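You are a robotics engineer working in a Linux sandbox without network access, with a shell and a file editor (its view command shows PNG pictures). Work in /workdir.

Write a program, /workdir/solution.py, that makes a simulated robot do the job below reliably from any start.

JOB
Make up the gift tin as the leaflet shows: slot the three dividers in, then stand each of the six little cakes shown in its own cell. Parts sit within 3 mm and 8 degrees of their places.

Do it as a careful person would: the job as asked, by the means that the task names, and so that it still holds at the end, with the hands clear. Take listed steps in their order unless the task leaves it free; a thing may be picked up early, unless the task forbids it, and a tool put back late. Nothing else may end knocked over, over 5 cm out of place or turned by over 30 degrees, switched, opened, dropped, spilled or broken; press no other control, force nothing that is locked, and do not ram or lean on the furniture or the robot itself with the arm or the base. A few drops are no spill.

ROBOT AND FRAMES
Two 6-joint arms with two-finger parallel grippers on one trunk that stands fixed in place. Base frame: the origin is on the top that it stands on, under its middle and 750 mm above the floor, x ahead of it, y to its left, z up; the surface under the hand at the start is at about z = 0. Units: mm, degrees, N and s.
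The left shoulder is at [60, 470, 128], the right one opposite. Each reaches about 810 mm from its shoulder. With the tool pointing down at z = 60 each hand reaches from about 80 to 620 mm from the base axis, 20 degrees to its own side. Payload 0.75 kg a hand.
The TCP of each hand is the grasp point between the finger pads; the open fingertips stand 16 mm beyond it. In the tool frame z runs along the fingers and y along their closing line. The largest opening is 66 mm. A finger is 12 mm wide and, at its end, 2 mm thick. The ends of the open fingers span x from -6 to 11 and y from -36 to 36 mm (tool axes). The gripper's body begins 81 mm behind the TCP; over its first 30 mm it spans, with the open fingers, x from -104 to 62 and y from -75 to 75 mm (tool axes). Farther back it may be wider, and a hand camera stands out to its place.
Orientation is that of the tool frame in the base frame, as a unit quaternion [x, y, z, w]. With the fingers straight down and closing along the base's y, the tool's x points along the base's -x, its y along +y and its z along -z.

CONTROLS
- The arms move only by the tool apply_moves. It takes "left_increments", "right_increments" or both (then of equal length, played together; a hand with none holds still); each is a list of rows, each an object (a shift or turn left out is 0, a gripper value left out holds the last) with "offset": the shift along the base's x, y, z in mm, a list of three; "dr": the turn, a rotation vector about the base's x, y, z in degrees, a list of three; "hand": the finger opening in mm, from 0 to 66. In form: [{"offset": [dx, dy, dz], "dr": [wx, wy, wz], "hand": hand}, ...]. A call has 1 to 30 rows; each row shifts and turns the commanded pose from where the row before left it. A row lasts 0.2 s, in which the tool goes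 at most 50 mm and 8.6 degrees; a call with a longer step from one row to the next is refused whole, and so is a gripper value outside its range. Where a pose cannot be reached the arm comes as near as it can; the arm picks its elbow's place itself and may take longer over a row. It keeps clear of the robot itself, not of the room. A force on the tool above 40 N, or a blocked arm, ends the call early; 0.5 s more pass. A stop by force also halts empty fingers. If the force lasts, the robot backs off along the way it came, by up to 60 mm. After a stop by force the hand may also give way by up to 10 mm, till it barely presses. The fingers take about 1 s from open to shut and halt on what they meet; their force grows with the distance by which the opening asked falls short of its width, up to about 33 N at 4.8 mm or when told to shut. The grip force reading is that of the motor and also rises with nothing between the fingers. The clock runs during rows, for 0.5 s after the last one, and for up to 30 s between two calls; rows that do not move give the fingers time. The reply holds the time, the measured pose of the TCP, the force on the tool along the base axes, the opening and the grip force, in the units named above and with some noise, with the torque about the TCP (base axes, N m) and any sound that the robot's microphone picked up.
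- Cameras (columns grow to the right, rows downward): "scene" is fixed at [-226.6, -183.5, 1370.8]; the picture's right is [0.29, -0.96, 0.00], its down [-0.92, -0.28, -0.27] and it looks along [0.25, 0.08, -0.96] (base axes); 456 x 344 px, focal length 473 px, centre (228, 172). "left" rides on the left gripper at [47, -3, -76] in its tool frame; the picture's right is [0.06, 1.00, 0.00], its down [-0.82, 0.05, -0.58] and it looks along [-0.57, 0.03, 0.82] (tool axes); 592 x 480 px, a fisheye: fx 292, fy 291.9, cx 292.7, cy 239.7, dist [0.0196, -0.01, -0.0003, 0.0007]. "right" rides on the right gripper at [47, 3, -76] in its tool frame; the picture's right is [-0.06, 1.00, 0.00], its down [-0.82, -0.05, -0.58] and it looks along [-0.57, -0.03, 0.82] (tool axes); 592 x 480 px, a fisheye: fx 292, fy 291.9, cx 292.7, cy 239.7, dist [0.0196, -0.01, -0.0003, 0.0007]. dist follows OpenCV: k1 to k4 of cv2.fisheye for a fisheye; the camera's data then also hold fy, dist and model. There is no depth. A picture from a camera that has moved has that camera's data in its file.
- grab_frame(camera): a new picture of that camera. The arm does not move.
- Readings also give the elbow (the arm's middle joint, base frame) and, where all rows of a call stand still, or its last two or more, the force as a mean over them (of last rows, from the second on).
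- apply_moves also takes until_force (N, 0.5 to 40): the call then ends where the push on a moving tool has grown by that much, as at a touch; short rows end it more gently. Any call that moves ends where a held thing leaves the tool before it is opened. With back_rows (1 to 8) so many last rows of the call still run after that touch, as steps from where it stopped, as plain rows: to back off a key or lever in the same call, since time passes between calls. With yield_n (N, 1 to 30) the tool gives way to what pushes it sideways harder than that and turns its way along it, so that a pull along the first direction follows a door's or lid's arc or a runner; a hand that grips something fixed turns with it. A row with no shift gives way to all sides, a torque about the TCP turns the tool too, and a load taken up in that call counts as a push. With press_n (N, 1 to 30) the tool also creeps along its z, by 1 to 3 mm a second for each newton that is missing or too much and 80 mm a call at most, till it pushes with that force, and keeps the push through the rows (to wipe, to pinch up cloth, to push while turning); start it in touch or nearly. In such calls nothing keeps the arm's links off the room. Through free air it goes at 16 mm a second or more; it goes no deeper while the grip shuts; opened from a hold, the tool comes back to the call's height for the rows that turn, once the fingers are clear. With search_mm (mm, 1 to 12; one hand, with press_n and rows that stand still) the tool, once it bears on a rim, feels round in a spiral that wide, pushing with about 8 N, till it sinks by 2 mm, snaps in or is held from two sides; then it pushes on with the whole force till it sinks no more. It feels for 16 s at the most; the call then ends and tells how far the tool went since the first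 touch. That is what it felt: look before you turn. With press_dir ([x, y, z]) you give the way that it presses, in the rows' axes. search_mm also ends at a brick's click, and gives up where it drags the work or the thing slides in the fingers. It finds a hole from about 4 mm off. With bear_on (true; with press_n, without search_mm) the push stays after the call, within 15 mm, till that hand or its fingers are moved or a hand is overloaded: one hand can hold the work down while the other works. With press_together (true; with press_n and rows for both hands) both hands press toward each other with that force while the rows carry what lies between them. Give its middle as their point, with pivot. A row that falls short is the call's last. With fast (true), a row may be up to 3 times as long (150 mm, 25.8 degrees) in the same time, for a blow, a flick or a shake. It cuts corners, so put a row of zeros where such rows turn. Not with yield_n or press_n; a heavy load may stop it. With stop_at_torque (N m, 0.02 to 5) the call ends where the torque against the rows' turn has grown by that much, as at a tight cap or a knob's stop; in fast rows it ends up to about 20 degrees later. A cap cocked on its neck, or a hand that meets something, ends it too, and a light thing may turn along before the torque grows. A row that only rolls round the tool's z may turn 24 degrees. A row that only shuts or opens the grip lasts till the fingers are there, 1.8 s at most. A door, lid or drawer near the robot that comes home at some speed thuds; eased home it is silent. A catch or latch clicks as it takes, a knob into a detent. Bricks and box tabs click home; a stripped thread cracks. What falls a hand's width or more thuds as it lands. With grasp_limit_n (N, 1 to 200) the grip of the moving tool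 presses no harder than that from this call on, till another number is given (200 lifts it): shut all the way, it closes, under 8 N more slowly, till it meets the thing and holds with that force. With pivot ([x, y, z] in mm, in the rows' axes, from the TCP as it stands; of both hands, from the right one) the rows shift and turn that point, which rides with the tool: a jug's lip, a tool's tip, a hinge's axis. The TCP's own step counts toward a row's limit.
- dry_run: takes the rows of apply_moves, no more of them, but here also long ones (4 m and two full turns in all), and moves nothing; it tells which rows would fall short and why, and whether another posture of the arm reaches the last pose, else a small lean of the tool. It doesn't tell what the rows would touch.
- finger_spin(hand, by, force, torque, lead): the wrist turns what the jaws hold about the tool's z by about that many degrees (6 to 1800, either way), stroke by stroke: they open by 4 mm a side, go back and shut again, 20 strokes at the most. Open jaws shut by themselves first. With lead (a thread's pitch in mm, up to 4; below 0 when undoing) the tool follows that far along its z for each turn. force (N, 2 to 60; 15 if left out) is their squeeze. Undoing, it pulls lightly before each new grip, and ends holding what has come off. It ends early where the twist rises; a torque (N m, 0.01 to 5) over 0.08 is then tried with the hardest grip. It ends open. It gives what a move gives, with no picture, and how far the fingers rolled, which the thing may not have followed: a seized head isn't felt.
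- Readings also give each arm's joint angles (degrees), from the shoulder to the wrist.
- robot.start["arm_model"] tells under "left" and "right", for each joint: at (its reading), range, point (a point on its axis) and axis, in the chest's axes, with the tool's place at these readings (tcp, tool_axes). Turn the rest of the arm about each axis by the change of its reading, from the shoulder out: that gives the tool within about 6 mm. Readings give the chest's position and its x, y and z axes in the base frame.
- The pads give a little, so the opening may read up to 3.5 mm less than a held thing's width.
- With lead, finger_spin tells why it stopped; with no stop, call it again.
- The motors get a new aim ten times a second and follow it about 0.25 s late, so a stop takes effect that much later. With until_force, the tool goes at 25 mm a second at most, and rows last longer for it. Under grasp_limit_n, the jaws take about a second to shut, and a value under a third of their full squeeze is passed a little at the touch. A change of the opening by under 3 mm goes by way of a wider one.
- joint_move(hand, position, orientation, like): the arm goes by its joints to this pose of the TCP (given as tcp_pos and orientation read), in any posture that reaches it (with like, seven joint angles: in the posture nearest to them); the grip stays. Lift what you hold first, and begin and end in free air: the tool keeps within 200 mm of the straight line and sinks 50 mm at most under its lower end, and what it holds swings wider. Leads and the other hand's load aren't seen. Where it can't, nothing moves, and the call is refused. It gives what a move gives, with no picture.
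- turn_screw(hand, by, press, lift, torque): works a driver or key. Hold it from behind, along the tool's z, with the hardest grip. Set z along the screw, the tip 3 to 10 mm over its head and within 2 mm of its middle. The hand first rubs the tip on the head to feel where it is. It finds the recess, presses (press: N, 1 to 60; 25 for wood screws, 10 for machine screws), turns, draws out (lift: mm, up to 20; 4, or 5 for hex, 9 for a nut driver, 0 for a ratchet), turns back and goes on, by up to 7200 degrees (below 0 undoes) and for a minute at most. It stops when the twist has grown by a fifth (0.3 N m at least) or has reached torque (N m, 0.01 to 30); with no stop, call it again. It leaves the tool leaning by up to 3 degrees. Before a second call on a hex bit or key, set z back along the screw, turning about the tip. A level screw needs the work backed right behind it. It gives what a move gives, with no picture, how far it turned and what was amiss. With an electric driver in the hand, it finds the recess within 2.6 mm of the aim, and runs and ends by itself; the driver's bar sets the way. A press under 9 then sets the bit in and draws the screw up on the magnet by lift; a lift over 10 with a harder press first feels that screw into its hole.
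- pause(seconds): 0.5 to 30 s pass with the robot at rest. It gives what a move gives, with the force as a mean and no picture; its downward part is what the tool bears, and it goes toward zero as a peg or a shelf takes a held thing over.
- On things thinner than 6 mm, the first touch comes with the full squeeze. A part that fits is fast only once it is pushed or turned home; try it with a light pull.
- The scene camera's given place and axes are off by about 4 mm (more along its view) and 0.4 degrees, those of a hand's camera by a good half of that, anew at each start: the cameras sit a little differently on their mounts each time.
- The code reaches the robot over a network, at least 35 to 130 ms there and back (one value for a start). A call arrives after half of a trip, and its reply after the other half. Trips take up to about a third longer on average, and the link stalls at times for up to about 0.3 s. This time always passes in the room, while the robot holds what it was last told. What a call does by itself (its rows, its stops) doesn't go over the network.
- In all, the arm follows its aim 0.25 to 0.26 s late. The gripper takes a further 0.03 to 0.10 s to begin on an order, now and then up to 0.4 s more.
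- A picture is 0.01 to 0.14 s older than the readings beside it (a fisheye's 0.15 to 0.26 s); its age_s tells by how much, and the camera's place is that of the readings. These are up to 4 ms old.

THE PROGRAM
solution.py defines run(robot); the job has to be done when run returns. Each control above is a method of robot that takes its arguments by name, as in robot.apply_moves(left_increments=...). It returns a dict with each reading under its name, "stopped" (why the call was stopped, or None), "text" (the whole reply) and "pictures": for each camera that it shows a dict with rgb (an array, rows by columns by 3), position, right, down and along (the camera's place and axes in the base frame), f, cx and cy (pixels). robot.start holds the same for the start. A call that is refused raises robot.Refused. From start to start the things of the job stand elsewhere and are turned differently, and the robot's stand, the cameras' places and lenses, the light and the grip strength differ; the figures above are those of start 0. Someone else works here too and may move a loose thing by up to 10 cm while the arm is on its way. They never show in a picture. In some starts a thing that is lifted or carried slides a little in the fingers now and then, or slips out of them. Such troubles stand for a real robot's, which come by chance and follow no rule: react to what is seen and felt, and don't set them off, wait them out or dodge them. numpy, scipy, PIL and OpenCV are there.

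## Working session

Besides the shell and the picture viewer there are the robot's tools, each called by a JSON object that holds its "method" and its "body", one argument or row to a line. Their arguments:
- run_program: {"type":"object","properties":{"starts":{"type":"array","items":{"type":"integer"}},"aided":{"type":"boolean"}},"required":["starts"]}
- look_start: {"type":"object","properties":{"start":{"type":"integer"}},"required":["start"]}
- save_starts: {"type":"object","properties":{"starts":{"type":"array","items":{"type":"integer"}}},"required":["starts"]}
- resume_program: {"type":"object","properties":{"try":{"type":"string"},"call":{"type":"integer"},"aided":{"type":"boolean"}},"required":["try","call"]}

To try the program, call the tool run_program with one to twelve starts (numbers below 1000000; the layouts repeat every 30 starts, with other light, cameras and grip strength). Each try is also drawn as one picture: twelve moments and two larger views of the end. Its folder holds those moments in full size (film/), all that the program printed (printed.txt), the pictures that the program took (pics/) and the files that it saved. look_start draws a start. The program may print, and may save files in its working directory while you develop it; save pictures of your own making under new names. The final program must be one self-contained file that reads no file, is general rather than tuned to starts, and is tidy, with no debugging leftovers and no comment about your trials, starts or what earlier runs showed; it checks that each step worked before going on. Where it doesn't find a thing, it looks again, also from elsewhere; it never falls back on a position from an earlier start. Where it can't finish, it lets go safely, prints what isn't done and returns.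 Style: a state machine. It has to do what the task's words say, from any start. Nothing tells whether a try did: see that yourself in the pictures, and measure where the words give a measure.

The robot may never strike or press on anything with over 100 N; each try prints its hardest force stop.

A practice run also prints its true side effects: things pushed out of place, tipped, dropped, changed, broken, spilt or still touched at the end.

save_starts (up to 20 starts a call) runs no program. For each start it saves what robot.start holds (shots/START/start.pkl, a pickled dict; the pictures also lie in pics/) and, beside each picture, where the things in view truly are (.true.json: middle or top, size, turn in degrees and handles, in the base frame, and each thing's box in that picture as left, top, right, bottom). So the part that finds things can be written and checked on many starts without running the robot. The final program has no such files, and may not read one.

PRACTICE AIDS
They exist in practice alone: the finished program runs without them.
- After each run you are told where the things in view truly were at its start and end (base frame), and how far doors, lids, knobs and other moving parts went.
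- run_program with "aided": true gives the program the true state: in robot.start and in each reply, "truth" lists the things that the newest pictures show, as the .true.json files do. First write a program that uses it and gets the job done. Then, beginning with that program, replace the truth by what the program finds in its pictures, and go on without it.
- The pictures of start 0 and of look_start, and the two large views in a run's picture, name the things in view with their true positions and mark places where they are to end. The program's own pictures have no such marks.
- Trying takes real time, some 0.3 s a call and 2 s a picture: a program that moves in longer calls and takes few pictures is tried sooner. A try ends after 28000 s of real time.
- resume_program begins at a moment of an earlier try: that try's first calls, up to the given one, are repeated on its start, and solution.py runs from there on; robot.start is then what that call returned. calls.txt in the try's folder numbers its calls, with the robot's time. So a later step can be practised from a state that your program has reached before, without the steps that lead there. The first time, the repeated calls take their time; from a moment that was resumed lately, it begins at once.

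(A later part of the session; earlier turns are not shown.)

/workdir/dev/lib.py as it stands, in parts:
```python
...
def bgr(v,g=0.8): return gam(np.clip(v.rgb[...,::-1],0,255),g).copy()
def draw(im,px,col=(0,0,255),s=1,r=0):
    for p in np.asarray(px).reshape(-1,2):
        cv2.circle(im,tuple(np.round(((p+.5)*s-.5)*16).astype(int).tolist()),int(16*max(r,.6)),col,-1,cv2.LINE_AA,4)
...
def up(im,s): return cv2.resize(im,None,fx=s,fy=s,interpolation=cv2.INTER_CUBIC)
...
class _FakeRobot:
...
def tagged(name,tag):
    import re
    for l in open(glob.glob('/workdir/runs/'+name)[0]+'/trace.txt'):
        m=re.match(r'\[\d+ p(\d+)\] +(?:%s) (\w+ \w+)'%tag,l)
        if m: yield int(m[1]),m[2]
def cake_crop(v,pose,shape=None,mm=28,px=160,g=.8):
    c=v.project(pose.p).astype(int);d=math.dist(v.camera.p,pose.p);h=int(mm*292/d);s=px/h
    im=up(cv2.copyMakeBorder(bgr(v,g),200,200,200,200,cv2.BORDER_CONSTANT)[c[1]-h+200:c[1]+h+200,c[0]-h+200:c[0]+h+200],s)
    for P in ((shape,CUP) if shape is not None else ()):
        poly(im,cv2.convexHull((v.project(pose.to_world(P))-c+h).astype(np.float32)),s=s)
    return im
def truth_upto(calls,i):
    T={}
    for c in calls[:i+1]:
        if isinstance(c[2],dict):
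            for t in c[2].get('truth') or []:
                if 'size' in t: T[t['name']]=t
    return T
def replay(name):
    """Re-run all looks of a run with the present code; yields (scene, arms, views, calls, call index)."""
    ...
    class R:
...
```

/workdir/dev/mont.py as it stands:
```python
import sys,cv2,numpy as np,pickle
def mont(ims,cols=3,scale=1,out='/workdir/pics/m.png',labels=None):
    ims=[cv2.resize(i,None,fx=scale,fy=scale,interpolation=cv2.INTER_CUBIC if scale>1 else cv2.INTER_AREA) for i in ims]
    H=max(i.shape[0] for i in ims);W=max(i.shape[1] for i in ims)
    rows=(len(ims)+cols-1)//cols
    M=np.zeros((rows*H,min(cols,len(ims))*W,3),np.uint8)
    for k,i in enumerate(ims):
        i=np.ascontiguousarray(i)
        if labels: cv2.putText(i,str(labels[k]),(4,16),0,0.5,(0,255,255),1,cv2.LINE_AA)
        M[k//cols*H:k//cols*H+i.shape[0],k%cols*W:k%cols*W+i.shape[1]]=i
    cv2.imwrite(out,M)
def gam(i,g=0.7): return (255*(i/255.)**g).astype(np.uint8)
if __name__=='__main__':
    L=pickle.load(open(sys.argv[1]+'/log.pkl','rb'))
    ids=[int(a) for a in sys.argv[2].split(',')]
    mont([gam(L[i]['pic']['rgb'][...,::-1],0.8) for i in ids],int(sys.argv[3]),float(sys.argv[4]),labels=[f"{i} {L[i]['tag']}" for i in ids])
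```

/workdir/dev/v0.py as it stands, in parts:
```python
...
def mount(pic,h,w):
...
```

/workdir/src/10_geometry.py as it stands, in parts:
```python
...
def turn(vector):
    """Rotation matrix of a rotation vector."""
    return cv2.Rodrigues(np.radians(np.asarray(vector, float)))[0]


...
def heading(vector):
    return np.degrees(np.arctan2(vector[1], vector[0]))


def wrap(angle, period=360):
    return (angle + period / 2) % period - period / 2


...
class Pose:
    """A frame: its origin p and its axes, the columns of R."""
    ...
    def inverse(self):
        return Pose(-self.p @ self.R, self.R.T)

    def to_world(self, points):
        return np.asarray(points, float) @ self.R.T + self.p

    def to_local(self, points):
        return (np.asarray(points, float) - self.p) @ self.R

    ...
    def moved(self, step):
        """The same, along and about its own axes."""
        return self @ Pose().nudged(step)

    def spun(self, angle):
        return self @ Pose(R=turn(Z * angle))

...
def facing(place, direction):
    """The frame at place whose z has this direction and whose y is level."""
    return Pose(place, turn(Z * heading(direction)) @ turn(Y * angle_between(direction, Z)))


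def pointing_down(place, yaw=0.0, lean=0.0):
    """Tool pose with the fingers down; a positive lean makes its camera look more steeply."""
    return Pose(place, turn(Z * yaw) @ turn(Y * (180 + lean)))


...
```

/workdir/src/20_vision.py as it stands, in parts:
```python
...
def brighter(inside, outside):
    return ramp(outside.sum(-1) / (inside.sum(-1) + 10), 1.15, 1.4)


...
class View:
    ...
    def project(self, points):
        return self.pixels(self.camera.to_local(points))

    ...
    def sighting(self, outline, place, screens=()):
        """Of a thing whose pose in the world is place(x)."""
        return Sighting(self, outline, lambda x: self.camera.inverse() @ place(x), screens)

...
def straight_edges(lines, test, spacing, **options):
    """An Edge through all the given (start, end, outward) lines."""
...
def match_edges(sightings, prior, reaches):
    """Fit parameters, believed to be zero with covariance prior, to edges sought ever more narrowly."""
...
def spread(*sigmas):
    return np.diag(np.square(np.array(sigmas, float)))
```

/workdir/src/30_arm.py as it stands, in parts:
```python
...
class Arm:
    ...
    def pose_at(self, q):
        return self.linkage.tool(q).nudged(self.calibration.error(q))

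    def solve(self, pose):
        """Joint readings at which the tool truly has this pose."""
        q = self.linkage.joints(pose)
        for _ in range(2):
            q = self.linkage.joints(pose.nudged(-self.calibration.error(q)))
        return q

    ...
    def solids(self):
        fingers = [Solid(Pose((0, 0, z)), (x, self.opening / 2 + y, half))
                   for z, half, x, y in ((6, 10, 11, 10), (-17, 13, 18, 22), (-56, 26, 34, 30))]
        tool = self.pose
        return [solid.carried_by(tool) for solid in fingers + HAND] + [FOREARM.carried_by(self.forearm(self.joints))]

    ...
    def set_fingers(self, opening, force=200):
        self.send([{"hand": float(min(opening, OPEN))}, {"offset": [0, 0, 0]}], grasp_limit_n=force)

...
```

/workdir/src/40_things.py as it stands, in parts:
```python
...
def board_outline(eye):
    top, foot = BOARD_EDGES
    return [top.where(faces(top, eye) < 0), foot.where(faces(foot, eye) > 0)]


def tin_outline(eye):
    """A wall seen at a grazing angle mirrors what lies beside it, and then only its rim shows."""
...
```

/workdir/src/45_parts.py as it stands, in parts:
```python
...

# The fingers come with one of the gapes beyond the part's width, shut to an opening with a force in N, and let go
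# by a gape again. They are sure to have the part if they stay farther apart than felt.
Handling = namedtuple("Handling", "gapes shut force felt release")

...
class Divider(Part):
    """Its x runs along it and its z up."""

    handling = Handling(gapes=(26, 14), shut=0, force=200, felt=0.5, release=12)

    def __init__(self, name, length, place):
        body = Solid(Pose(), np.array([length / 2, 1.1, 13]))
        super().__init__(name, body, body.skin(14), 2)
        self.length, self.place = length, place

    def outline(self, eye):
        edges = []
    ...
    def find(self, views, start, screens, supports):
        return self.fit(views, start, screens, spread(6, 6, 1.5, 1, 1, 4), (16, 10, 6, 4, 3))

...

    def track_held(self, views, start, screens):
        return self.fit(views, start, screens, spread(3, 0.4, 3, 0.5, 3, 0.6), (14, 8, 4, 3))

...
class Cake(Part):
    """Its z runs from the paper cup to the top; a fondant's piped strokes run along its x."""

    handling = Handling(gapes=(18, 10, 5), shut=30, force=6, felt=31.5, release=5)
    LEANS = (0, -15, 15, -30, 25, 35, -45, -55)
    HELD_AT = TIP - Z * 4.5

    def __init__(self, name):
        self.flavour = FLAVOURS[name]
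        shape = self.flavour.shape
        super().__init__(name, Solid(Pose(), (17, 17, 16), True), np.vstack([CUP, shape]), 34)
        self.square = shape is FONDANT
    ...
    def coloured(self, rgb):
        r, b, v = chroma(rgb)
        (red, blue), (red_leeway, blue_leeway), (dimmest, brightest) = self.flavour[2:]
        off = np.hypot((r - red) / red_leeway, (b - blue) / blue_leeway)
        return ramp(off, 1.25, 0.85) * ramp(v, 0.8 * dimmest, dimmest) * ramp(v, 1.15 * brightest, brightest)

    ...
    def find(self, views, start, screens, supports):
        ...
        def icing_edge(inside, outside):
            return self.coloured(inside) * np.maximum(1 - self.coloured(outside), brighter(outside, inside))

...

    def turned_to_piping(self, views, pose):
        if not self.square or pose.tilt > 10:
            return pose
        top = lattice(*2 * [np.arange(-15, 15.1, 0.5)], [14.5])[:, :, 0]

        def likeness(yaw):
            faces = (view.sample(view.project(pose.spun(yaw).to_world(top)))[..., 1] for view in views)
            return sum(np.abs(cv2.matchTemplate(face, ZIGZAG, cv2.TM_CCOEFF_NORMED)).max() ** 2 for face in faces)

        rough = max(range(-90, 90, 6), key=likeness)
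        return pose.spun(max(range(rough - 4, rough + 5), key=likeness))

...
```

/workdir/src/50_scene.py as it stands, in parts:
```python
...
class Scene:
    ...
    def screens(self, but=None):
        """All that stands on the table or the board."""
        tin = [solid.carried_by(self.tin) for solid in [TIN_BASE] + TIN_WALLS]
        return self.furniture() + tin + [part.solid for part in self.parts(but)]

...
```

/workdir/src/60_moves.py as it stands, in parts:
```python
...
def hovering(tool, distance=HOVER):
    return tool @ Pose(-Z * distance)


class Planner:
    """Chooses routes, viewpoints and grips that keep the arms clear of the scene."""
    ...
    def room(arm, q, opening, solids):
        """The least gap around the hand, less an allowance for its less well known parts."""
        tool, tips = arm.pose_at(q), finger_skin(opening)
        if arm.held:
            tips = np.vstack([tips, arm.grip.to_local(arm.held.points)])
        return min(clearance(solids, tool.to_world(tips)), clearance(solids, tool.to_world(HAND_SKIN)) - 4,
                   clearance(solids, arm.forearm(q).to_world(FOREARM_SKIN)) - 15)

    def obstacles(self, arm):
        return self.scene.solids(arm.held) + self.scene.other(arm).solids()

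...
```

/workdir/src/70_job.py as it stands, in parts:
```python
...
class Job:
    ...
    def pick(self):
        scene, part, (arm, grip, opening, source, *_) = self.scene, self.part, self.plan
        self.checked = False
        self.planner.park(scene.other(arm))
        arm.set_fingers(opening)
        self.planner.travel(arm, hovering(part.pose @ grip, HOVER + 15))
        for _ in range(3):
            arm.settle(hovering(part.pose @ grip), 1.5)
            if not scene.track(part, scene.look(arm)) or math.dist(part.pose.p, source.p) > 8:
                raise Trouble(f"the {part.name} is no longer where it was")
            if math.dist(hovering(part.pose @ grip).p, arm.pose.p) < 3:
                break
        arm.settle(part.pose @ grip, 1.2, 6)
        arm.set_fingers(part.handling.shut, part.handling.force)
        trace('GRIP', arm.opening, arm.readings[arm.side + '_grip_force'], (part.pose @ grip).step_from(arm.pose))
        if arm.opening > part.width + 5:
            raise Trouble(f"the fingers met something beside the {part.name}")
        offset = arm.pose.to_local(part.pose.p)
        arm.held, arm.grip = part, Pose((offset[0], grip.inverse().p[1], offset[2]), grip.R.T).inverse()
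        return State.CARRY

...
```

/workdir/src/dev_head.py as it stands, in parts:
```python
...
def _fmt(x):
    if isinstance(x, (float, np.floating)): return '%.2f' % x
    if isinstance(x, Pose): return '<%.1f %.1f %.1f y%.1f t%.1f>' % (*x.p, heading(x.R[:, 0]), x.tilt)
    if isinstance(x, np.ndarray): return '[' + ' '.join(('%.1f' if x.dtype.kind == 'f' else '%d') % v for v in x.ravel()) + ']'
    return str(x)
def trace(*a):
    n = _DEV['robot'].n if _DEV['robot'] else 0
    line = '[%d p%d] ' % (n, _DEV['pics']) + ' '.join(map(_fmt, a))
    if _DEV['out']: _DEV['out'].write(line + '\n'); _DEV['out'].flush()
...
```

```bash
cd /workdir && cat dev/lib.py dev/t_cell.py dev/report.py; ls; ls runs 2>/dev/null | tail -30
```

```text
import glob,pickle,sys,json,time
sys.path.insert(0,'/workdir/dev')
from mont import mont,gam
for _f in sorted(glob.glob('/workdir/src/[1-9]*.py'))+['/workdir/src/dev_head.py']:
    exec(compile(open(_f).read(),_f,'exec'))
def shot(n): return pickle.load(open(f'/workdir/shots/{n}/start.pkl','rb'))
def shot_truth(n):
    T={}
    for f in glob.glob(f'/workdir/shots/{n}/pics/*.true.json'):
        d=json.load(open(f))
        for t in (d if isinstance(d,list) else d['things']):
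            if 'size' in t: T[t['name']+(str(round(t['centre'][1])) if 'short' in t['name'] else '')]=t
    return T
def bgr(v,g=0.8): return gam(np.clip(v.rgb[...,::-1],0,255),g).copy()
def draw(im,px,col=(0,0,255),s=1,r=0):
    for p in np.asarray(px).reshape(-1,2):
        cv2.circle(im,tuple(np.round(((p+.5)*s-.5)*16).astype(int).tolist()),int(16*max(r,.6)),col,-1,cv2.LINE_AA,4)
def poly(im,px,col=(0,0,255),s=1,closed=True):
    cv2.polylines(im,[np.round(((np.asarray(px).reshape(-1,2)+.5)*s-.5)*16).astype(np.int32)],closed,col,1,cv2.LINE_AA,4)
def up(im,s): return cv2.resize(im,None,fx=s,fy=s,interpolation=cv2.INTER_CUBIC)
def load_run(name):
    run=glob.glob('/workdir/runs/'+name)[0]
    calls,views=pickle.load(open(run+'/calls.pkl','rb'))
    files=[f for f in sorted(glob.glob(run+'/pics/*.png')) if not f.split('/')[-1].startswith('000')]
    grabs=[(i,c) for i,c in enumerate(calls) if c[0]=='grab_frame']
    V={}
    for k,((i,c),f) in enumerate(zip(grabs,files),1):
        cam=c[1]['camera']
        assert f.endswith(cam+'.png'),(f,cam)
        if k in views: V[k]=(f,c,i,cam,views[k])
    class L(dict):
        def __missing__(s,k):
            f,c,i,cam,(p,R,us,gain)=V[k]
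            pic=dict(c[2]['pictures'][cam]);pic['rgb']=cv2.imread(f)[...,::-1];pic['index']=None
            v=View(pic,gain);v.gain=gain;v.rgb=(pic['rgb']*gain).astype(np.float32);v.smooth=cv2.GaussianBlur(v.rgb,(0,0),.8);v.camera=Pose(p,R);v.index=k;v.side=cam;v.call=i;v.truth=c[2].get('truth')
            v.usable=np.unpackbits(us)[:v.usable.size].reshape(v.usable.shape)
            s[k]=v;return v
    return calls,L()
class _FakeRobot:
    def __init__(s): s.start=shot(0)
def scene_at(name,V,k):
    """Scene as known right after picture k."""
    sn=pickle.load(open(glob.glob('/workdir/runs/'+name)[0]+'/snaps.pkl','rb'))[k]
    P=lambda p:p and Pose(*p)
    sc=Scene(_FakeRobot())
    sc.board,sc.tin,sc.leaflet,sc.stand=[P(sn[a]) for a in('board','tin','leaflet','stand')]
    for part,(p,pl) in zip(sc.dividers+sc.cakes,sn['parts']): part.pose,part.placed=P(p),pl
    V[k].screens=[Solid(P(p),h,r) for p,h,r in sn['screens']]
    sc.tool,sc.grip,sc.opening,sc.held=P(sn['tool']),P(sn['grip']),sn['opening'],sn['held']
    sc.by={p.name:p for p in sc.dividers+sc.cakes}
    return sc
def tagged(name,tag):
    import re
    for l in open(glob.glob('/workdir/runs/'+name)[0]+'/trace.txt'):
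        m=re.match(r'\[\d+ p(\d+)\] +(?:%s) (\w+ \w+)'%tag,l)
        if m: yield int(m[1]),m[2]
def cake_crop(v,pose,shape=None,mm=28,px=160,g=.8):
    c=v.project(pose.p).astype(int);d=math.dist(v.camera.p,pose.p);h=int(mm*292/d);s=px/h
    im=up(cv2.copyMakeBorder(bgr(v,g),200,200,200,200,cv2.BORDER_CONSTANT)[c[1]-h+200:c[1]+h+200,c[0]-h+200:c[0]+h+200],s)
    for P in ((shape,CUP) if shape is not None else ()):
        poly(im,cv2.convexHull((v.project(pose.to_world(P))-c+h).astype(np.float32)),s=s)
    return im
def truth_upto(calls,i):
    T={}
    for c in calls[:i+1]:
        if isinstance(c[2],dict):
            for t in c[2].get('truth') or []:
                if 'size' in t: T[t['name']]=t
    return T
def replay(name):
    """Re-run all looks of a run with the present code; yields (scene, arms, views, calls, call index)."""
    run=glob.glob('/workdir/runs/'+name)[0]
    calls,_=pickle.load(open(run+'/calls.pkl','rb'));S=pickle.load(open(run+'/snaps.pkl','rb'))
    files=[f for f in sorted(glob.glob(run+'/pics/*.png')) if not f.split('/')[-1].startswith('000')]
    grabs=[i for i,c in enumerate(calls) if c[0]=='grab_frame']
    class R:
        start=calls[0][2];k=0
        def grab_frame(s,camera):
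            r=calls[grabs[s.k]][2];pic=dict(r['pictures'][camera]);pic['rgb']=cv2.imread(files[s.k])[...,::-1];s.k+=1;pic['index']=s.k
            return dict(pictures={camera:pic})
    rob=R();sc=Scene(rob);P=lambda p:p and Pose(*p);sc.by={p.name:p for p in sc.dividers+sc.cakes}
    side=lambda k:calls[grabs[k-1]][1]['camera']
    while rob.k<len(grabs):
        k=rob.k+1;i=grabs[k-1]
        last=[c for c in calls[:i] if c[0]!='grab_frame' and isinstance(c[2],dict)][-1]
        sc.arms[0].readings.update(last[2])
        if side(k)=='scene':
            v=sc.overview()
            if not sc.board: sc.find_board(v);sc.find_tin(v)
            continue
        arm=sc.arms[side(k)=='right']
        if k not in S:
            if k<=2: arm.find_mount(arm.photograph());continue
            rob.k+=1;continue
        arms=[arm]+[sc.other(arm)]*(k<len(grabs) and grabs[k]==i+1 and side(k+1)==sc.other(arm).side)
        sn=S[k];sc.leaflet,sc.stand=P(sn['leaflet']),P(sn['stand'])
        for part,(p,pl) in zip(sc.dividers+sc.cakes,sn['parts']): part.pose,part.placed=P(p),pl
        views=sc.look(*arms)
        if arm.gain is None: arm.gain=views[0].gain
        sc.grip=P(sn['grip']);sc.old_tin=P(sn['tin'])
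        _DEV['views'].clear()
        yield sc,arms,views,calls,i
exec(open('/workdir/dev/lib.py').read())
ims=[];lab=[]
for r in sys.argv[2:]:
    tags={k:(tag,name) for tag in sys.argv[1].split(',') for k,name in tagged(r,tag)}
    for sc,arms,views,calls,i in replay(r):
        v=views[0];k=v.index
        if k not in tags: continue
        tag,name=tags[k];c=sc.by[name]
        T=truth_upto(calls,i);tin=T['gift tin'];t=[T[n] for n in T if n.startswith(name)][0]
        true=Pose((*tin['centre'][:2],0),turn(Z*(tin['yaw']+90))).to_local(t['centre'])
        start=c.pose
        if tag=='HELD':
            start=arms[0].pose@sc.grip.inverse()
            q,pose=c.track_held([v],start,sc.screens(c))
        else: q,pose=c.find([v],start,sc.screens(c),sc.solids(c))
        print(r[-2:],k,tag,name[:5],'q %.2f'%q,'prior',np.round(sc.tin.to_local(start.p)-true,1),'fit',np.round(sc.tin.to_local(pose.p)-true,1),'tilt %.0f'%pose.tilt,'yaw %.0f'%wrap(heading(pose.R[:,0])-t['yaw']+90,180) if c.square else '', _fmt(sc.tin),tin['centre'][:2])
        ims.append(cake_crop(v,pose,c.flavour.shape,px=110));lab.append(f'{r[-2:]} {k}')
mont(ims,8,labels=lab)
"""Summary of runs: troubles and end errors from the traces' TRUE lines (aided runs)."""
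import sys,glob,re,pickle,math,numpy as np
def truth_upto(calls):
    T={}
    for c in calls:
        if isinstance(c[2],dict):
            for t in c[2].get('truth') or []:
                if 'size' in t: T[t['name']]=t
    return T
names=['pink fondant cake','chocolate truffle','green macaron','lemon fondant cake','raspberry dome','coconut ball']
cells=[(x,y) for x in(29.5,-29.5) for y in(59,0,-59)]
for pat in sys.argv[1:]:
  for run in sorted(glob.glob('/workdir/runs/'+pat+'*'),key=lambda r:(r.split('_start')[0],int(r.split('start')[-1]))):
    tr=open(run+'/trace.txt').read()
    out=run.split('/')[-1]+' picks %d'%tr.count('STATE PICK')+' '+tr.strip().split('\n')[-1]
    try:
        calls,_=pickle.load(open(run+'/calls.pkl','rb'));T=truth_upto(calls);T0=truth_upto(calls[:12])
        tin=T['gift tin'];a=math.radians(tin['yaw']+90);R=np.array([[math.cos(a),-math.sin(a)],[math.sin(a),math.cos(a)]])
        out+=' tin %+d %+d %+d°'%(*(np.subtract(tin['centre'],T0['gift tin']['centre'])[:2]),tin['yaw']+90)+' err '+' '.join('%.1f'%math.dist(T[n]['centre'][:2],tin['centre'][:2]+R@c)+('/t%d'%T[n]['tilt'] if T[n]['tilt'] else '') for n,c in zip(names,cells))
    except Exception as e: pass
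    print(out)
    for l in tr.split('\n'):
        if 'TROUBLE' in l or 'Error' in l: print('    ',l[:150])
dev
pics
runs
shots
solution.py
src
start0
tab.py
tab.txt
002_start1
004_start2
005_start2
005_start21
005_start54
006_start21
007_start21
008_start21
008_start5
009_start21
010_start0
010_start11
010_start14
010_start22
010_start3
010_start4
011_start2
012_start1
012_start2
012_start5
012_start6
013_start1
013_start2
013_start5
013_start6
014_start1
014_start12
014_start13
014_start2
015_start12
```

```bash
cd /workdir && python - <<'E'
import re
p='src/45_parts.py';s=open(p).read()
s=s.replace('''# The fingers come with one of the gapes beyond the part's width, shut to an opening with a force in N, and let go
# by a gape again. They are sure to have the part if they stay farther apart than felt.
Handling = namedtuple("Handling", "gapes shut force felt release")''','''# The fingers come with one of the gapes beyond the part's width, shut with a force in N, and let go by a gape again.
# They are sure to have the part if they stay farther apart than felt.
Handling = namedtuple("Handling", "gapes force felt release")''')
s=s.replace("Handling(gapes=(26, 14), shut=0, force=200,","Handling(gapes=(26, 14), force=200,")
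s=s.replace("Handling(gapes=(18, 10, 5), shut=30, force=6, felt=31.5, release=5)","Handling(gapes=(18, 10, 5), force=4, felt=18, release=5)")
a=s.index('    def track_held(self, views, start, screens):\n        """By its outline midway')
b=s.index('    def turned_to_piping')
s=s[:a]+'''    def icing_edge(self, inside, outside):
        return self.coloured(inside) * np.maximum(1 - self.coloured(outside), brighter(outside, inside))

    def outline(self, eye):
        points = self.flavour.shape
        local = facing(eye, -eye).to_local(points)
        hull = points[cv2.convexHull(np.float32(local[:, :2] / local[:, 2:]), returnPoints=False)[:, 0]]
        return [straight_edges(zip(hull, np.roll(hull, 1, 0), hull), self.icing_edge, 1)]

    def fit_outline(self, views, start, screens):
        match = match_edges([view.sighting(self.outline, start.moved, screens) for view in views],
                            spread(2, 2, 0.3, 0.01, 0.01, 0.01 + 3 * self.square), (8, 5, 3))
        trace('  outline', match.x, match.found, match.sought)
        return match.share, start.moved(match.x)

    def track_held(self, views, start, screens):
        """A soft cake's sides give under the fingers."""
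        across = views[0].camera.R[:, 0] @ start.R

        def squeezed(x):
            return start @ Pose(x[:3], np.eye(3) - x[3] / self.width * np.outer(across, across))

        match = match_edges([views[0].sighting(self.outline, squeezed, screens)],
                            linalg.block_diag(4 * (np.eye(3) - 0.9 * np.outer(across, across)), 9), (16, 8, 4))
        trace('  held', match.x, match.found, match.sought)
        return match.share / 0.25, start @ Pose(match.x[:3])

'''+s[b:]
open(p,'w').write(s)
p='src/70_job.py';s=open(p).read()
s=s.replace("arm.set_fingers(part.handling.shut, part.handling.force)","arm.set_fingers(0, part.handling.force)")
open(p,'w').write(s)
E
cat > dev/t_cell.py <<'E'
exec(open('/workdir/dev/lib.py').read())
ims=[];lab=[]
for r in sys.argv[2:]:
    tags={k:(tag,name) for tag in sys.argv[1].split(',') for k,name in tagged(r,tag) if 'divider' not in name}
    for sc,arms,views,calls,i in replay(r):
        v=views[0];k=v.index
        if k not in tags: continue
        tag,name=tags[k];c=sc.by[name]
        T=truth_upto(calls,i);tin=T['gift tin'];t=[T[n] for n in T if n.startswith(name)][0]
        true=Pose((*tin['centre'][:2],0),turn(Z*(tin['yaw']+90))).to_local(t['centre'])
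        start=c.pose
        if tag=='HELD':
            start=arms[0].pose@sc.grip.inverse()
            q,pose=c.track_held([v],start,sc.screens(c));q2,p2=q,pose
        else:
            if np.abs(true[1])>90 or abs(true[0])>60: continue
            q,pose=c.find([v],start,sc.screens(c),sc.solids(c))
            q2,p2=c.fit_outline([v],Pose((*pose.p[:2],28)).spun(heading(pose.R[:,0])),sc.screens(c))
        yaw=lambda p:'yaw %.0f'%wrap(heading(p.R[:,0])-heading(sc.tin.R[:,0])-t['yaw']+tin['yaw'],180) if c.square else ''
        print(r[-2:],k,tag,name[:5],'true',_fmt(true),'prior',_fmt(sc.tin.to_local(start.p)-true),'fit q %.2f'%q,_fmt(sc.tin.to_local(pose.p)-true),'tilt %.0f'%pose.tilt,yaw(pose),'| edge %.2f'%q2,_fmt(sc.tin.to_local(p2.p)-true),yaw(p2))
        ims.append(cake_crop(v,p2,c.flavour.shape,px=90));lab.append(f'{r[-2:]} {k}')
mont(ims,10,labels=lab)
E
time python dev/t_cell.py MISFIT 014_start13 014_start12 014_start1 014_start2
```

```text
13 60 MISFIT pink  true [28.0 59.0 28.0] prior [1.3 -0.5 0.0] fit q 1.44 [-0.7 -0.0 0.1] tilt 0 yaw -0 | edge 1.00 [-0.6 -0.0 -0.1] yaw -0
13 66 MISFIT pink  true [28.0 59.0 28.0] prior [1.6 -0.6 0.0] fit q 1.44 [0.1 -0.1 0.1] tilt 0 yaw 0 | edge 1.00 [0.2 -0.2 -0.1] yaw 0
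13 72 MISFIT choco true [30.0 0.0 29.0] prior [-0.4 -0.8 -1.0] fit q 1.45 [-0.4 0.2 -1.1] tilt 0  | edge 0.53 [-1.2 0.2 -0.9] 
13 78 MISFIT green true [29.0 -58.0 27.0] prior [0.6 -1.5 1.0] fit q 1.42 [-0.8 -0.1 1.1] tilt 0  | edge 1.00 [-0.7 -0.1 0.9] 
13 85 MISFIT lemon true [-30.0 58.0 28.0] prior [0.5 0.9 0.0] fit q 1.45 [0.6 0.5 -0.0] tilt 0 yaw 0 | edge 1.00 [0.3 0.7 -0.1] yaw -0
13 92 MISFIT raspb true [-30.0 0.0 28.0] prior [0.5 -0.5 0.0] fit q 1.42 [-1.4 0.9 -0.0] tilt 0  | edge 0.72 [-0.7 0.8 -0.0] 
13 98 MISFIT raspb true [-30.0 1.0 28.0] prior [0.5 -1.5 0.0] fit q 1.45 [-1.7 1.1 -0.0] tilt 0  | edge 0.75 [-1.0 0.9 0.0] 
13 104 MISFIT raspb true [-30.0 -2.5 28.0] prior [0.7 2.2 0.0] fit q 1.44 [-1.4 1.2 -0.0] tilt 0  | edge 0.77 [-0.6 0.8 -0.1] 
13 109 MISFIT raspb true [-31.0 0.5 28.0] prior [1.5 -1.1 0.0] fit q 1.45 [-0.8 1.5 -0.0] tilt 0  | edge 0.80 [-0.4 1.2 -0.0] 
13 114 MISFIT raspb true [-31.0 -1.5 28.0] prior [1.5 1.1 0.0] fit q 1.45 [-0.9 0.9 -0.0] tilt 0  | edge 0.64 [-0.1 0.7 -0.1] 
13 119 MISFIT raspb true [-31.0 0.5 28.0] prior [1.5 -1.1 0.0] fit q 1.45 [-0.6 1.4 -0.0] tilt 0  | edge 0.76 [0.0 1.1 0.0] 
13 125 MISFIT raspb true [-30.0 -1.5 28.0] prior [-0.1 1.2 0.0] fit q 1.45 [-1.3 0.5 -0.0] tilt 0  | edge 0.77 [-0.6 0.1 0.0] 
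13 131 MISFIT raspb true [-30.0 1.5 28.0] prior [0.4 -2.0 0.0] fit q 1.46 [-0.9 -0.0 -0.0] tilt 0  | edge 0.75 [-0.2 -0.4 0.0] 
13 136 MISFIT raspb true [-31.0 0.5 28.0] prior [1.5 -1.1 0.0] fit q 1.45 [-0.8 0.2 -0.0] tilt 0  | edge 0.75 [-0.3 -0.2 0.0] 
13 141 MISFIT raspb true [-30.0 1.5 28.0] prior [0.5 -2.0 0.0] fit q 1.45 [-1.6 -0.1 -0.0] tilt 0  | edge 0.84 [-1.0 -0.3 0.0] 
12 67 MISFIT pink  true [29.0 58.0 28.0] prior [0.2 1.3 0.0] fit q 1.44 [-0.6 0.6 -0.0] tilt 0 yaw 2 | edge 0.64 [-0.3 1.8 -0.1] yaw 1
12 73 MISFIT choco true [29.0 1.0 29.0] prior [0.5 -1.0 -1.0] fit q 1.44 [0.1 -0.3 -1.1] tilt 0  | edge 0.56 [-0.0 0.3 -0.9] 
12 79 MISFIT green true [28.0 -59.0 27.0] prior [1.5 -0.0 1.0] fit q 1.43 [-0.3 0.8 1.1] tilt 0  | edge 1.00 [-0.2 0.7 0.9] 
12 89 MISFIT lemon true [-29.0 58.0 28.0] prior [-0.9 1.2 0.0] fit q 1.43 [-1.0 0.1 -0.0] tilt 0 yaw 1 | edge 0.67 [-1.8 0.1 -0.0] yaw 1
12 96 MISFIT raspb true [-30.0 -2.0 28.0] prior [0.2 2.1 0.0] fit q 1.46 [-0.8 0.6 -0.0] tilt 0  | edge 0.90 [-0.3 0.2 -0.1] 
12 102 MISFIT cocon true [-29.0 -60.0 29.0] prior [-0.5 1.0 -1.0] fit q 1.39 [-2.6 0.5 -1.1] tilt 0  | edge 0.80 [-0.9 0.3 -0.9] 
12 108 MISFIT cocon true [-29.0 -58.0 29.0] prior [-0.6 -0.8 -1.0] fit q 1.38 [-3.2 0.2 -1.1] tilt 0  | edge 0.75 [-0.8 -0.5 -0.9] 
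12 113 MISFIT cocon true [-30.0 -59.0 29.0] prior [0.5 0.1 -1.0] fit q 1.40 [-2.2 -0.5 -1.1] tilt 0  | edge 0.75 [-0.5 -0.4 -0.9] 
12 118 MISFIT cocon true [-29.0 -59.0 29.0] prior [-0.7 0.1 -1.0] fit q 1.39 [-2.8 0.2 -1.1] tilt 0  | edge 0.76 [-0.6 0.1 -0.9] 
12 123 MISFIT cocon true [-28.0 -58.0 29.0] prior [-1.4 -0.8 -1.0] fit q 1.36 [-3.8 -0.1 -1.1] tilt 0  | edge 0.77 [-1.4 -0.6 -0.9] 
real	1m17.859s
user	1m52.639s
sys	0m0.591s
```

View /workdir/pics/m.png

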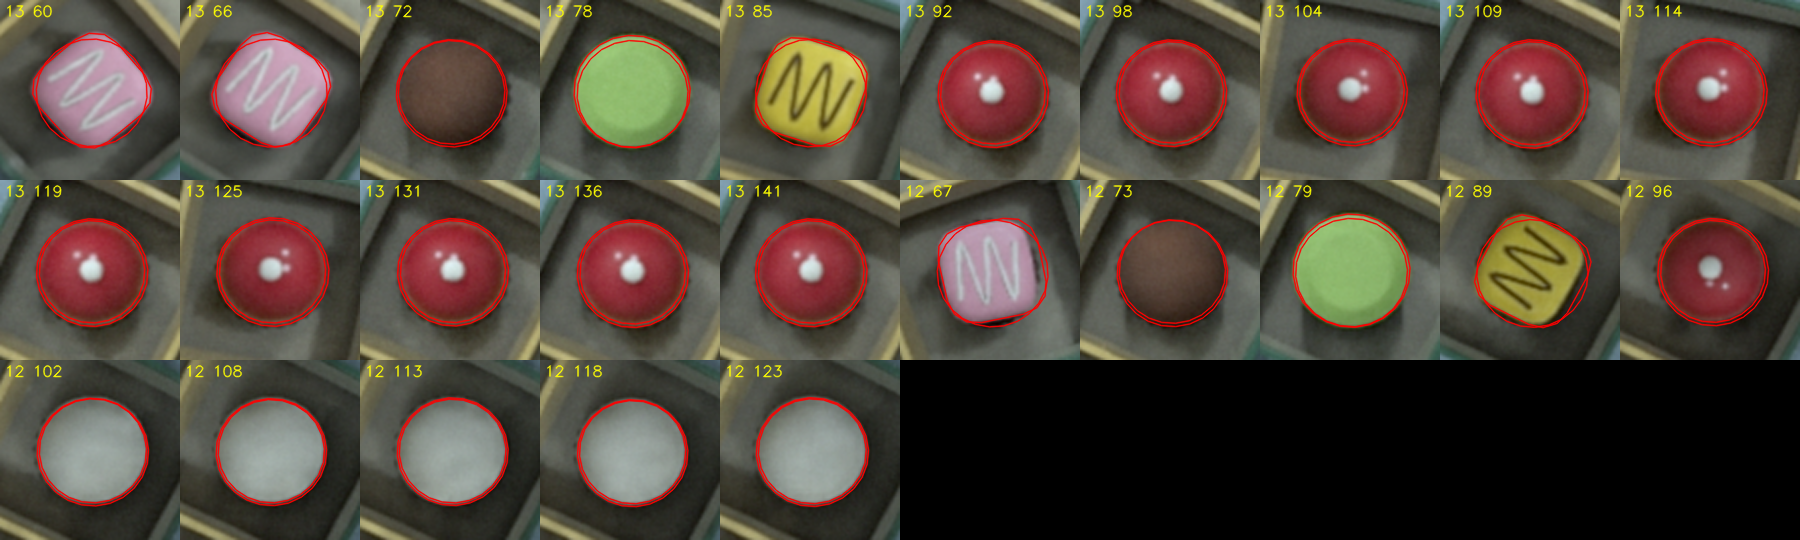

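```bash
cd /workdir && grep -n "cake coconut" runs/014_start12/trace.txt | tail -20; grep -n -B12 -A3 "no free way" runs/014_start12/trace.txt | grep -v TRUE | cut -c1-200 | head -60
```

```text
30:[21 p9]   cake coconut ball 1 0.480/0 0.482/3 0.481/99 0.539/99 0.424/106 0.350/102
31:[21 p9]   cake coconut ball 1 0.086/0 -0.427/1 0.122/137 0.086/106 0.021/107 0.004/100
32:[21 p9]   cake coconut ball 1 0.829/0 0.817/2 0.815/87 0.807/95 0.642/93 0.733/96
254:[137 p42]   cake coconut ball 1 1.015/0
342:[182 p55]   cake coconut ball 2 0.984/0
365:[189 p57]   cake coconut ball 1 1.010/0
398:[203 p60]   cake coconut ball 2 0.991/0
423:[210 p62]   cake coconut ball 1 1.011/0
486:[249 p69]   cake coconut ball 1 1.012/0
541:[272 p75]   cake coconut ball 2 0.992/0
599:[299 p81]   cake coconut ball 2 0.987/0
626:[313 p84]   cake coconut ball 1 1.006/0
681:[344 p91]   cake coconut ball 1 1.013/0
730:[366 p97]   cake coconut ball 1 1.007/0
734:[368 p98]   cake coconut ball 2 1.002/0
766:[391 p102]   cake coconut ball 1 0.976/0 0.948/8 0.964/69 0.945/64 0.870/67 0.950/65
807:[418 p108]   cake coconut ball 1 0.970/0 0.943/19 0.965/72 0.938/66 0.779/96 0.953/68
843:[439 p113]   cake coconut ball 1 0.980/0 0.811/7 0.970/70 0.955/66 0.866/71 0.949/63
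881:[464 p118]   cake coconut ball 1 0.971/0 0.919/12 0.967/71 0.949/67 0.842/83 0.946/65
917:[493 p123]   cake coconut ball 1 0.952/0 0.927/15 0.952/76 0.930/69 0.832/88 0.933/69
342-[182 p55]   cake coconut ball 2 0.984/0
343-[182 p55]  locate coconut ball <295.9 -373.3 24.0 y0.0 t0.0> -> <296.3 -368.1 24.4 y0.0 t0.0> 1.41
344-[182 p55]   cake green macaron 2 1.002/0
345-[182 p55]  locate green macaron <266.8 -289.3 23.9 y0.0 t0.0> -> <267.1 -285.5 24.2 y0.0 t0.0> 1.43
346-[182 p55]   cake apricot dome 1 0.956/0 0.925/3 0.759/61 0.789/71 0.852/64 0.845/76
347-[182 p55]  locate apricot dome <369.2 -237.8 23.9 y0.0 t0.0> -> <370.4 -234.2 23.8 y0.0 t0.0> 1.37
348-[182 p55] STATE CHECK_FIT pink fondant
349-[182 p55] MISFIT pink fondant 352.86 <-101.3 -338.0 -3.9 y17.6 t0.0>
350-[182 p55] STATE CHOOSE_GRIP pink fondant
351-[182 p55]  choose pink fondant 4.23 199
352-[182 p55] PLAN right <226.7 -367.0 35.6 y-162.4 t180.0> 52 <328.3 -30.0 39.5 y180.0 t180.0> <325.2 -30.0 28.0 y-0.0 t0.0>
353-[182 p55] STATE PICK pink fondant
354:[183 p55] TROUBLE no free way for the right arm
355-[183 p55] STATE RECOVER pink fondant
356-[185 p55] STATE FIND pink fondant
357-[185 p55]  aim right [223.7 -367.9 24.1] 2.31 <227.7 -397.1 114.0 y-90.0 t175.0> True
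--
400-[203 p60]   cake green macaron 2 0.971/0 0.944/5 0.823/77 0.829/62 0.850/83 0.905/63
401-[203 p60]  locate green macaron <267.2 -284.8 23.9 y0.0 t0.0> -> <267.2 -283.9 24.1 y0.0 t0.0> 1.39
402-[203 p60]   cake purple macaron 2 0.911/0 0.882/9 0.795/89 0.823/55 0.783/72 0.796/86
403-[203 p60]  locate purple macaron <223.4 -233.3 23.7 y0.0 t0.0> -> <222.5 -232.7 23.8 y0.0 t0.0> 1.30
404-[203 p60]   cake apricot dome 1 0.960/0 0.906/3 0.765/66 0.805/66 0.844/76 0.846/88
405-[203 p60]  locate apricot dome <370.4 -234.2 23.8 y0.0 t0.0> -> <369.9 -234.7 23.9 y0.0 t0.0> 1.37
406-[203 p60] STATE CHECK_FIT pink fondant
407-[203 p60] MISFIT pink fondant 353.10 <-101.3 -338.2 -4.1 y19.0 t0.0>
408-[203 p60] STATE CHOOSE_GRIP pink fondant
409-[203 p60]  choose pink fondant 4.23 199
410-[203 p60] PLAN right <226.9 -366.9 35.4 y-160.9 t180.0> 52 <327.6 -29.5 39.5 y-179.9 t180.0> <324.5 -29.5 28.0 y0.1 t0.0>
411-[203 p60] STATE PICK pink fondant
412:[204 p60] TROUBLE no free way for the right arm
413-[204 p60] STATE RECOVER pink fondant
414-[206 p60] STATE FIND pink fondant
415-[206 p60]  aim right [224.0 -367.9 23.9] 2.31 <228.0 -397.1 113.8 y-90.0 t175.0> True
```

```bash
cd /workdir && cat > dev/z.py <<'E'
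exec(open('/workdir/dev/lib.py').read())
for sc,arms,views,calls,i in replay('014_start12'):
    if views[0].index==55: break
arm=arms[0];pl=Planner(sc)
arm.readings.update(calls[183][2])
goal=hovering(pointing_down((226.7,-367,35.6),17.6),47)
print(_fmt(arm.pose),arm.joints,arm.solve(goal),arm.opening)
sol=pl.obstacles(arm)
for q in np.linspace(arm.joints,arm.solve(goal),8):
    tool=arm.pose_at(q)
    print(_fmt(tool),round(pl.room(arm,q,arm.opening,sol),1),[ (k,round(pl.room(arm,q,arm.opening,[s]),1)) for k,s in enumerate(sol) if pl.room(arm,q,arm.opening,[s])<25])
E
python dev/z.py; grep -n "p5[345]\] *aim" runs/014_start12/trace.txt
```

```text
<223.0 -384.5 131.0 y-120.7 t159.8> [ 12.   -44.72 147.54  14.8   64.07 -52.49] [ 32.46 -25.12 143.82  -1.53  61.2   15.19] 51.7
<223.0 -384.5 131.0 y-120.7 t159.8> 32.2 []
<223.4 -382.7 124.1 y-127.3 t162.7> 25.6 []
<223.9 -380.8 117.2 y-133.6 t165.7> 20.5 [(2, np.float64(20.5))]
<224.4 -378.6 110.2 y-139.6 t168.6> 17.0 [(2, np.float64(17.0))]
<225.0 -376.1 103.3 y-145.4 t171.5> 15.0 [(2, np.float64(15.0))]
<225.5 -373.4 96.4 y-151.1 t174.4> 14.7 [(2, np.float64(14.7))]
<226.1 -370.3 89.5 y-156.7 t177.2> 15.9 [(2, np.float64(15.9))]
<226.7 -367.0 82.6 y-162.4 t180.0> 18.6 [(2, np.float64(18.6))]
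330:[177 p53]  aim right [221.6 -370.2 23.9] 2.64 <232.7 -343.0 113.9 y60.0 t175.0> True
334:[179 p54]  aim right [222.9 -368.1 23.9] 3.37 <218.6 -383.6 128.4 y-120.0 t160.0> True
357:[185 p55]  aim right [223.7 -367.9 24.1] 2.31 <227.7 -397.1 114.0 y-90.0 t175.0> True
```

```bash
cd /workdir && (python dev/t_cell.py HELD 014_start13 014_start12 > /tmp/a.txt & python dev/t_cell.py HELD 013_start1 013_start2 > /tmp/b.txt; wait); cat /tmp/a.txt /tmp/b.txt | sed 's/ tilt.*//' | awk '{ if ($8+0 < 45) print }'
```

```text
13 50 HELD pink  true [-115.0 -86.0 24.0] prior [-1.6 0.1 -0.2] fit q 1.88 [-0.9 0.6 -0.3]
13 51 HELD pink  true [-115.0 -87.0 24.0] prior [-1.1 1.2 41.1] fit q 0.61 [0.1 1.4 40.9]
13 52 HELD pink  true [-115.0 -87.0 24.0] prior [-1.2 1.2 41.1] fit q 0.63 [0.6 1.6 41.2]
13 56 HELD pink  true [-116.0 -89.0 24.0] prior [-1.2 0.6 -0.0] fit q 3.15 [-0.1 0.8 -1.2]
13 59 HELD pink  true [26.0 60.0 35.0] prior [2.1 -0.7 -1.2] fit q 3.18 [1.9 -0.7 -0.7]
13 62 HELD pink  true [28.0 59.0 28.0] prior [-0.0 -0.0 -0.1] fit q 3.05 [0.8 0.4 -0.5]
13 65 HELD pink  true [28.0 59.0 35.0] prior [1.5 -0.5 -0.9] fit q 3.48 [1.2 -0.4 -0.2]
13 71 HELD choco true [29.0 0.0 32.0] prior [0.3 -0.3 1.4] fit q 2.38 [0.3 -0.4 1.5]
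13 77 HELD green true [30.0 -58.0 33.0] prior [-0.1 -1.3 0.9] fit q 3.89 [0.1 -1.5 0.9]
13 84 HELD lemon true [-29.0 57.0 35.0] prior [-0.0 2.0 -1.7] fit q 2.38 [-0.1 1.7 -0.7]
13 91 HELD raspb true [-30.0 1.0 34.0] prior [1.0 -0.6 -0.2] fit q 2.72 [1.0 -0.6 -0.5]
13 97 HELD raspb true [-30.0 1.0 34.0] prior [0.5 -0.7 0.2] fit q 3.21 [0.6 -0.8 -0.3]
13 103 HELD raspb true [-31.0 -1.0 33.0] prior [1.1 1.9 0.1] fit q 2.13 [1.2 1.9 0.0]
13 108 HELD raspb true [-30.0 0.5 35.0] prior [1.1 -0.6 -0.6] fit q 2.89 [1.1 -0.7 -1.1]
13 113 HELD raspb true [-30.0 -1.5 35.0] prior [1.1 1.8 0.0] fit q 2.30 [1.4 1.9 -0.3]
13 118 HELD raspb true [-31.0 0.5 35.0] prior [1.5 -0.8 -0.8] fit q 2.86 [1.5 -0.9 -1.3]
13 124 HELD raspb true [-30.0 -0.5 34.0] prior [0.5 1.4 0.0] fit q 2.09 [0.7 1.8 -0.4]
13 130 HELD raspb true [-30.0 1.5 33.0] prior [0.7 -1.0 -0.0] fit q 3.02 [0.5 -0.9 0.2]
13 135 HELD raspb true [-30.0 1.5 33.0] prior [0.7 -1.0 0.1] fit q 2.70 [0.7 -1.2 -0.1]
13 140 HELD raspb true [-30.0 1.5 34.0] prior [0.6 -1.6 -0.4] fit q 2.94 [0.9 -1.7 -0.8]
12 66 HELD pink  true [28.0 58.0 34.0] prior [0.7 0.6 -0.6] fit q 2.36 [1.0 0.4 -0.7]
12 72 HELD choco true [29.0 0.0 34.0] prior [0.3 -0.4 0.9] fit q 2.06 [0.4 -0.5 1.0]
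12 78 HELD green true [28.0 -58.0 32.0] prior [0.7 -1.1 1.4] fit q 3.59 [0.9 -1.3 1.4]
12 88 HELD lemon true [-29.0 58.0 34.0] prior [-0.4 1.2 -1.5] fit q 2.54 [-0.5 0.9 -0.7]
12 95 HELD raspb true [-30.0 -1.0 33.0] prior [-0.1 0.4 -0.4] fit q 1.58 [-0.0 2.0 -0.9]
12 101 HELD cocon true [-29.0 -59.0 32.0] prior [-0.5 0.3 1.8] fit q 3.69 [-0.4 0.4 1.8]
12 107 HELD cocon true [-30.0 -59.0 32.0] prior [0.1 0.2 1.3] fit q 3.68 [0.2 0.3 0.9]
12 112 HELD cocon true [-30.0 -59.0 33.0] prior [0.2 -0.4 1.5] fit q 3.82 [0.3 -0.3 1.6]
12 117 HELD cocon true [-29.0 -59.0 33.0] prior [-0.4 0.1 1.3] fit q 3.82 [-0.2 0.2 1.2]
12 122 HELD cocon true [-29.0 -59.0 33.0] prior [-1.0 0.1 1.3] fit q 3.82 [-0.9 0.1 1.3]
12 128 HELD cocon true [-1.0 -221.0 31.0] prior [1.5 0.7 1.2] fit q 3.86 [1.6 0.8 1.2]
12 129 HELD cocon true [-1.0 -221.0 30.0] prior [1.3 0.6 2.1] fit q 3.86 [1.4 0.6 2.0]
12 130 HELD cocon true [-1.0 -220.0 30.0] prior [1.9 0.4 2.3] fit q 3.86 [2.0 0.3 2.2]
12 131 HELD cocon true [-1.0 -221.0 30.0] prior [1.4 0.4 2.1] fit q 3.86 [1.5 0.3 2.1]
12 132 HELD cocon true [-1.0 -220.0 31.0] prior [1.8 0.0 1.3] fit q 3.86 [1.9 0.0 1.2]
12 133 HELD cocon true [-1.0 -220.0 31.0] prior [1.8 -0.0 1.3] fit q 3.86 [1.8 -0.1 1.3]
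12 136 HELD cocon true [-2.0 -221.0 30.0] prior [2.2 1.1 1.8] fit q 3.86 [2.4 1.0 2.0]
12 137 HELD cocon true [-1.0 -220.0 31.0] prior [1.9 0.4 1.7] fit q 3.86 [1.8 0.2 1.2]
12 138 HELD cocon true [-1.0 -221.0 31.0] prior [1.2 0.4 1.3] fit q 3.86 [1.4 0.4 1.5]
12 139 HELD cocon true [0.0 -220.0 31.0] prior [1.2 -0.1 1.9] fit q 3.86 [1.3 -0.1 1.8]
12 140 HELD cocon true [-1.0 -220.0 31.0] prior [2.0 0.2 1.4] fit q 3.86 [2.1 0.2 1.3]
12 141 HELD cocon true [-1.0 -220.0 31.0] prior [2.0 0.2 1.3] fit q 3.86 [2.1 0.2 1.3]
12 144 HELD cocon true [-1.0 -220.0 31.0] prior [1.5 0.0 1.2] fit q 3.86 [1.6 0.1 1.2]
12 145 HELD cocon true [-1.0 -220.0 31.0] prior [2.1 -0.1 1.5] fit q 3.86 [2.2 -0.2 1.4]
12 146 HELD cocon true [-1.0 -221.0 31.0] prior [1.6 0.8 1.4] fit q 3.86 [1.7 0.8 1.3]
12 147 HELD cocon true [-2.0 -221.0 30.0] prior [2.2 0.5 1.8] fit q 3.86 [2.3 0.4 1.7]
12 148 HELD cocon true [-1.0 -220.0 32.0] prior [1.7 0.0 1.3] fit q 3.86 [1.8 -0.2 1.3]
12 149 HELD cocon true [-1.0 -220.0 32.0] prior [1.7 -0.1 1.4] fit q 3.86 [1.8 -0.2 1.3]
12 152 HELD cocon true [-1.0 -220.0 31.0] prior [1.8 0.3 1.6] fit q 3.86 [1.9 0.2 1.6]
12 153 HELD cocon true [-1.0 -221.0 31.0] prior [1.6 0.4 1.5] fit q 3.86 [1.6 0.4 1.5]
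12 154 HELD cocon true [-1.0 -220.0 31.0] prior [1.5 -0.3 1.6] fit q 3.86 [1.5 -0.3 1.5]
12 155 HELD cocon true [-1.0 -220.0 30.0] prior [1.6 -0.0 1.7] fit q 3.86 [1.7 -0.1 1.7]
12 156 HELD cocon true [-1.0 -221.0 31.0] prior [2.3 0.3 1.6] fit q 3.86 [2.3 0.4 1.4]
12 159 HELD cocon true [-30.0 -58.0 35.0] prior [-1.8 0.6 1.0] fit q 2.02 [-2.0 0.8 0.8]
12 160 HELD cocon true [-31.0 -58.0 34.0] prior [-1.2 0.2 1.9] fit q 2.07 [-1.5 0.4 1.7]
12 161 HELD cocon true [-31.0 -58.0 34.0] prior [-1.2 0.2 2.0] fit q 2.02 [-1.5 0.4 1.8]
12 162 HELD cocon true [-31.0 -58.0 35.0] prior [-0.7 0.9 1.4] fit q 2.02 [-0.9 1.2 1.1]
12 163 HELD cocon true [-31.0 -58.0 35.0] prior [-1.1 0.7 1.3] fit q 1.98 [-1.3 0.9 0.9]
t1 59 HELD pink  true [30.0 60.0 35.0] prior [0.4 -0.3 -0.1] fit q 3.03 [1.3 -0.5 -0.3]
t1 67 HELD choco true [28.0 -1.0 34.0] prior [1.0 0.1 -0.7] fit q 2.14 [1.0 0.1 0.5]
t1 75 HELD green true [28.0 -59.0 33.0] prior [1.1 -1.4 0.9] fit q 3.67 [1.7 -2.3 0.5]
t2 60 HELD pink  true [29.0 59.0 34.0] prior [0.6 -1.0 0.8] fit q 3.51 [0.5 -0.6 0.0]
```

```bash
cd /workdir && cat > dev/z.py <<'E'
exec(open('/workdir/dev/lib.py').read())
ims=[]
for sc,arms,views,calls,i in replay(sys.argv[1]):
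    v=views[0]
    if v.index not in list(map(int,sys.argv[3:])): continue
    c=sc.by[sys.argv[2]]
    start=arms[0].pose@sc.grip.inverse()
    q,pose=c.track_held([v],start,sc.screens(c))
    im=up(bgr(v),1.6)
    for e in tin_outline(sc.tin.to_local(v.camera.p)): draw(im,v.project(sc.tin.to_world(e.points)),(0,0,255),1.6)
    for e in board_outline(sc.board.to_local(v.camera.p)): draw(im,v.project(sc.board.to_world(e.points)),(255,0,255),1.6)
    for e in c.outline(pose.to_local(v.camera.p)): draw(im,v.project(pose.to_world(e.points)),(255,255,0),1.6)
    for d in sc.dividers:
        P=sc.tin@d.place
        draw(im,v.project(P.to_world(np.linspace((-d.length/2,0,13),(d.length/2,0,13),40))),(255,0,0),1.6)
    print(v.index,_fmt(arms[0].pose),'cake in tool',arms[0].pose.to_local(pose.p),(v.camera@arms[0].mount.inverse()).to_local(pose.p))
    ims.append(im)
    if len(ims)==len(sys.argv)-3: break
mont(ims,2)
E
python dev/z.py 014_start13 "raspberry dome" 113 118
```

```text
113 <308.6 -48.2 47.1 y-119.9 t165.2> cake in tool [ 4.52 -0.2  11.7 ] [ 4.56 -0.17 11.66]
118 <308.5 -51.3 44.4 y135.2 t179.9> cake in tool [ 1.76 -0.24 10.71] [ 1.81 -0.24 10.62]
```

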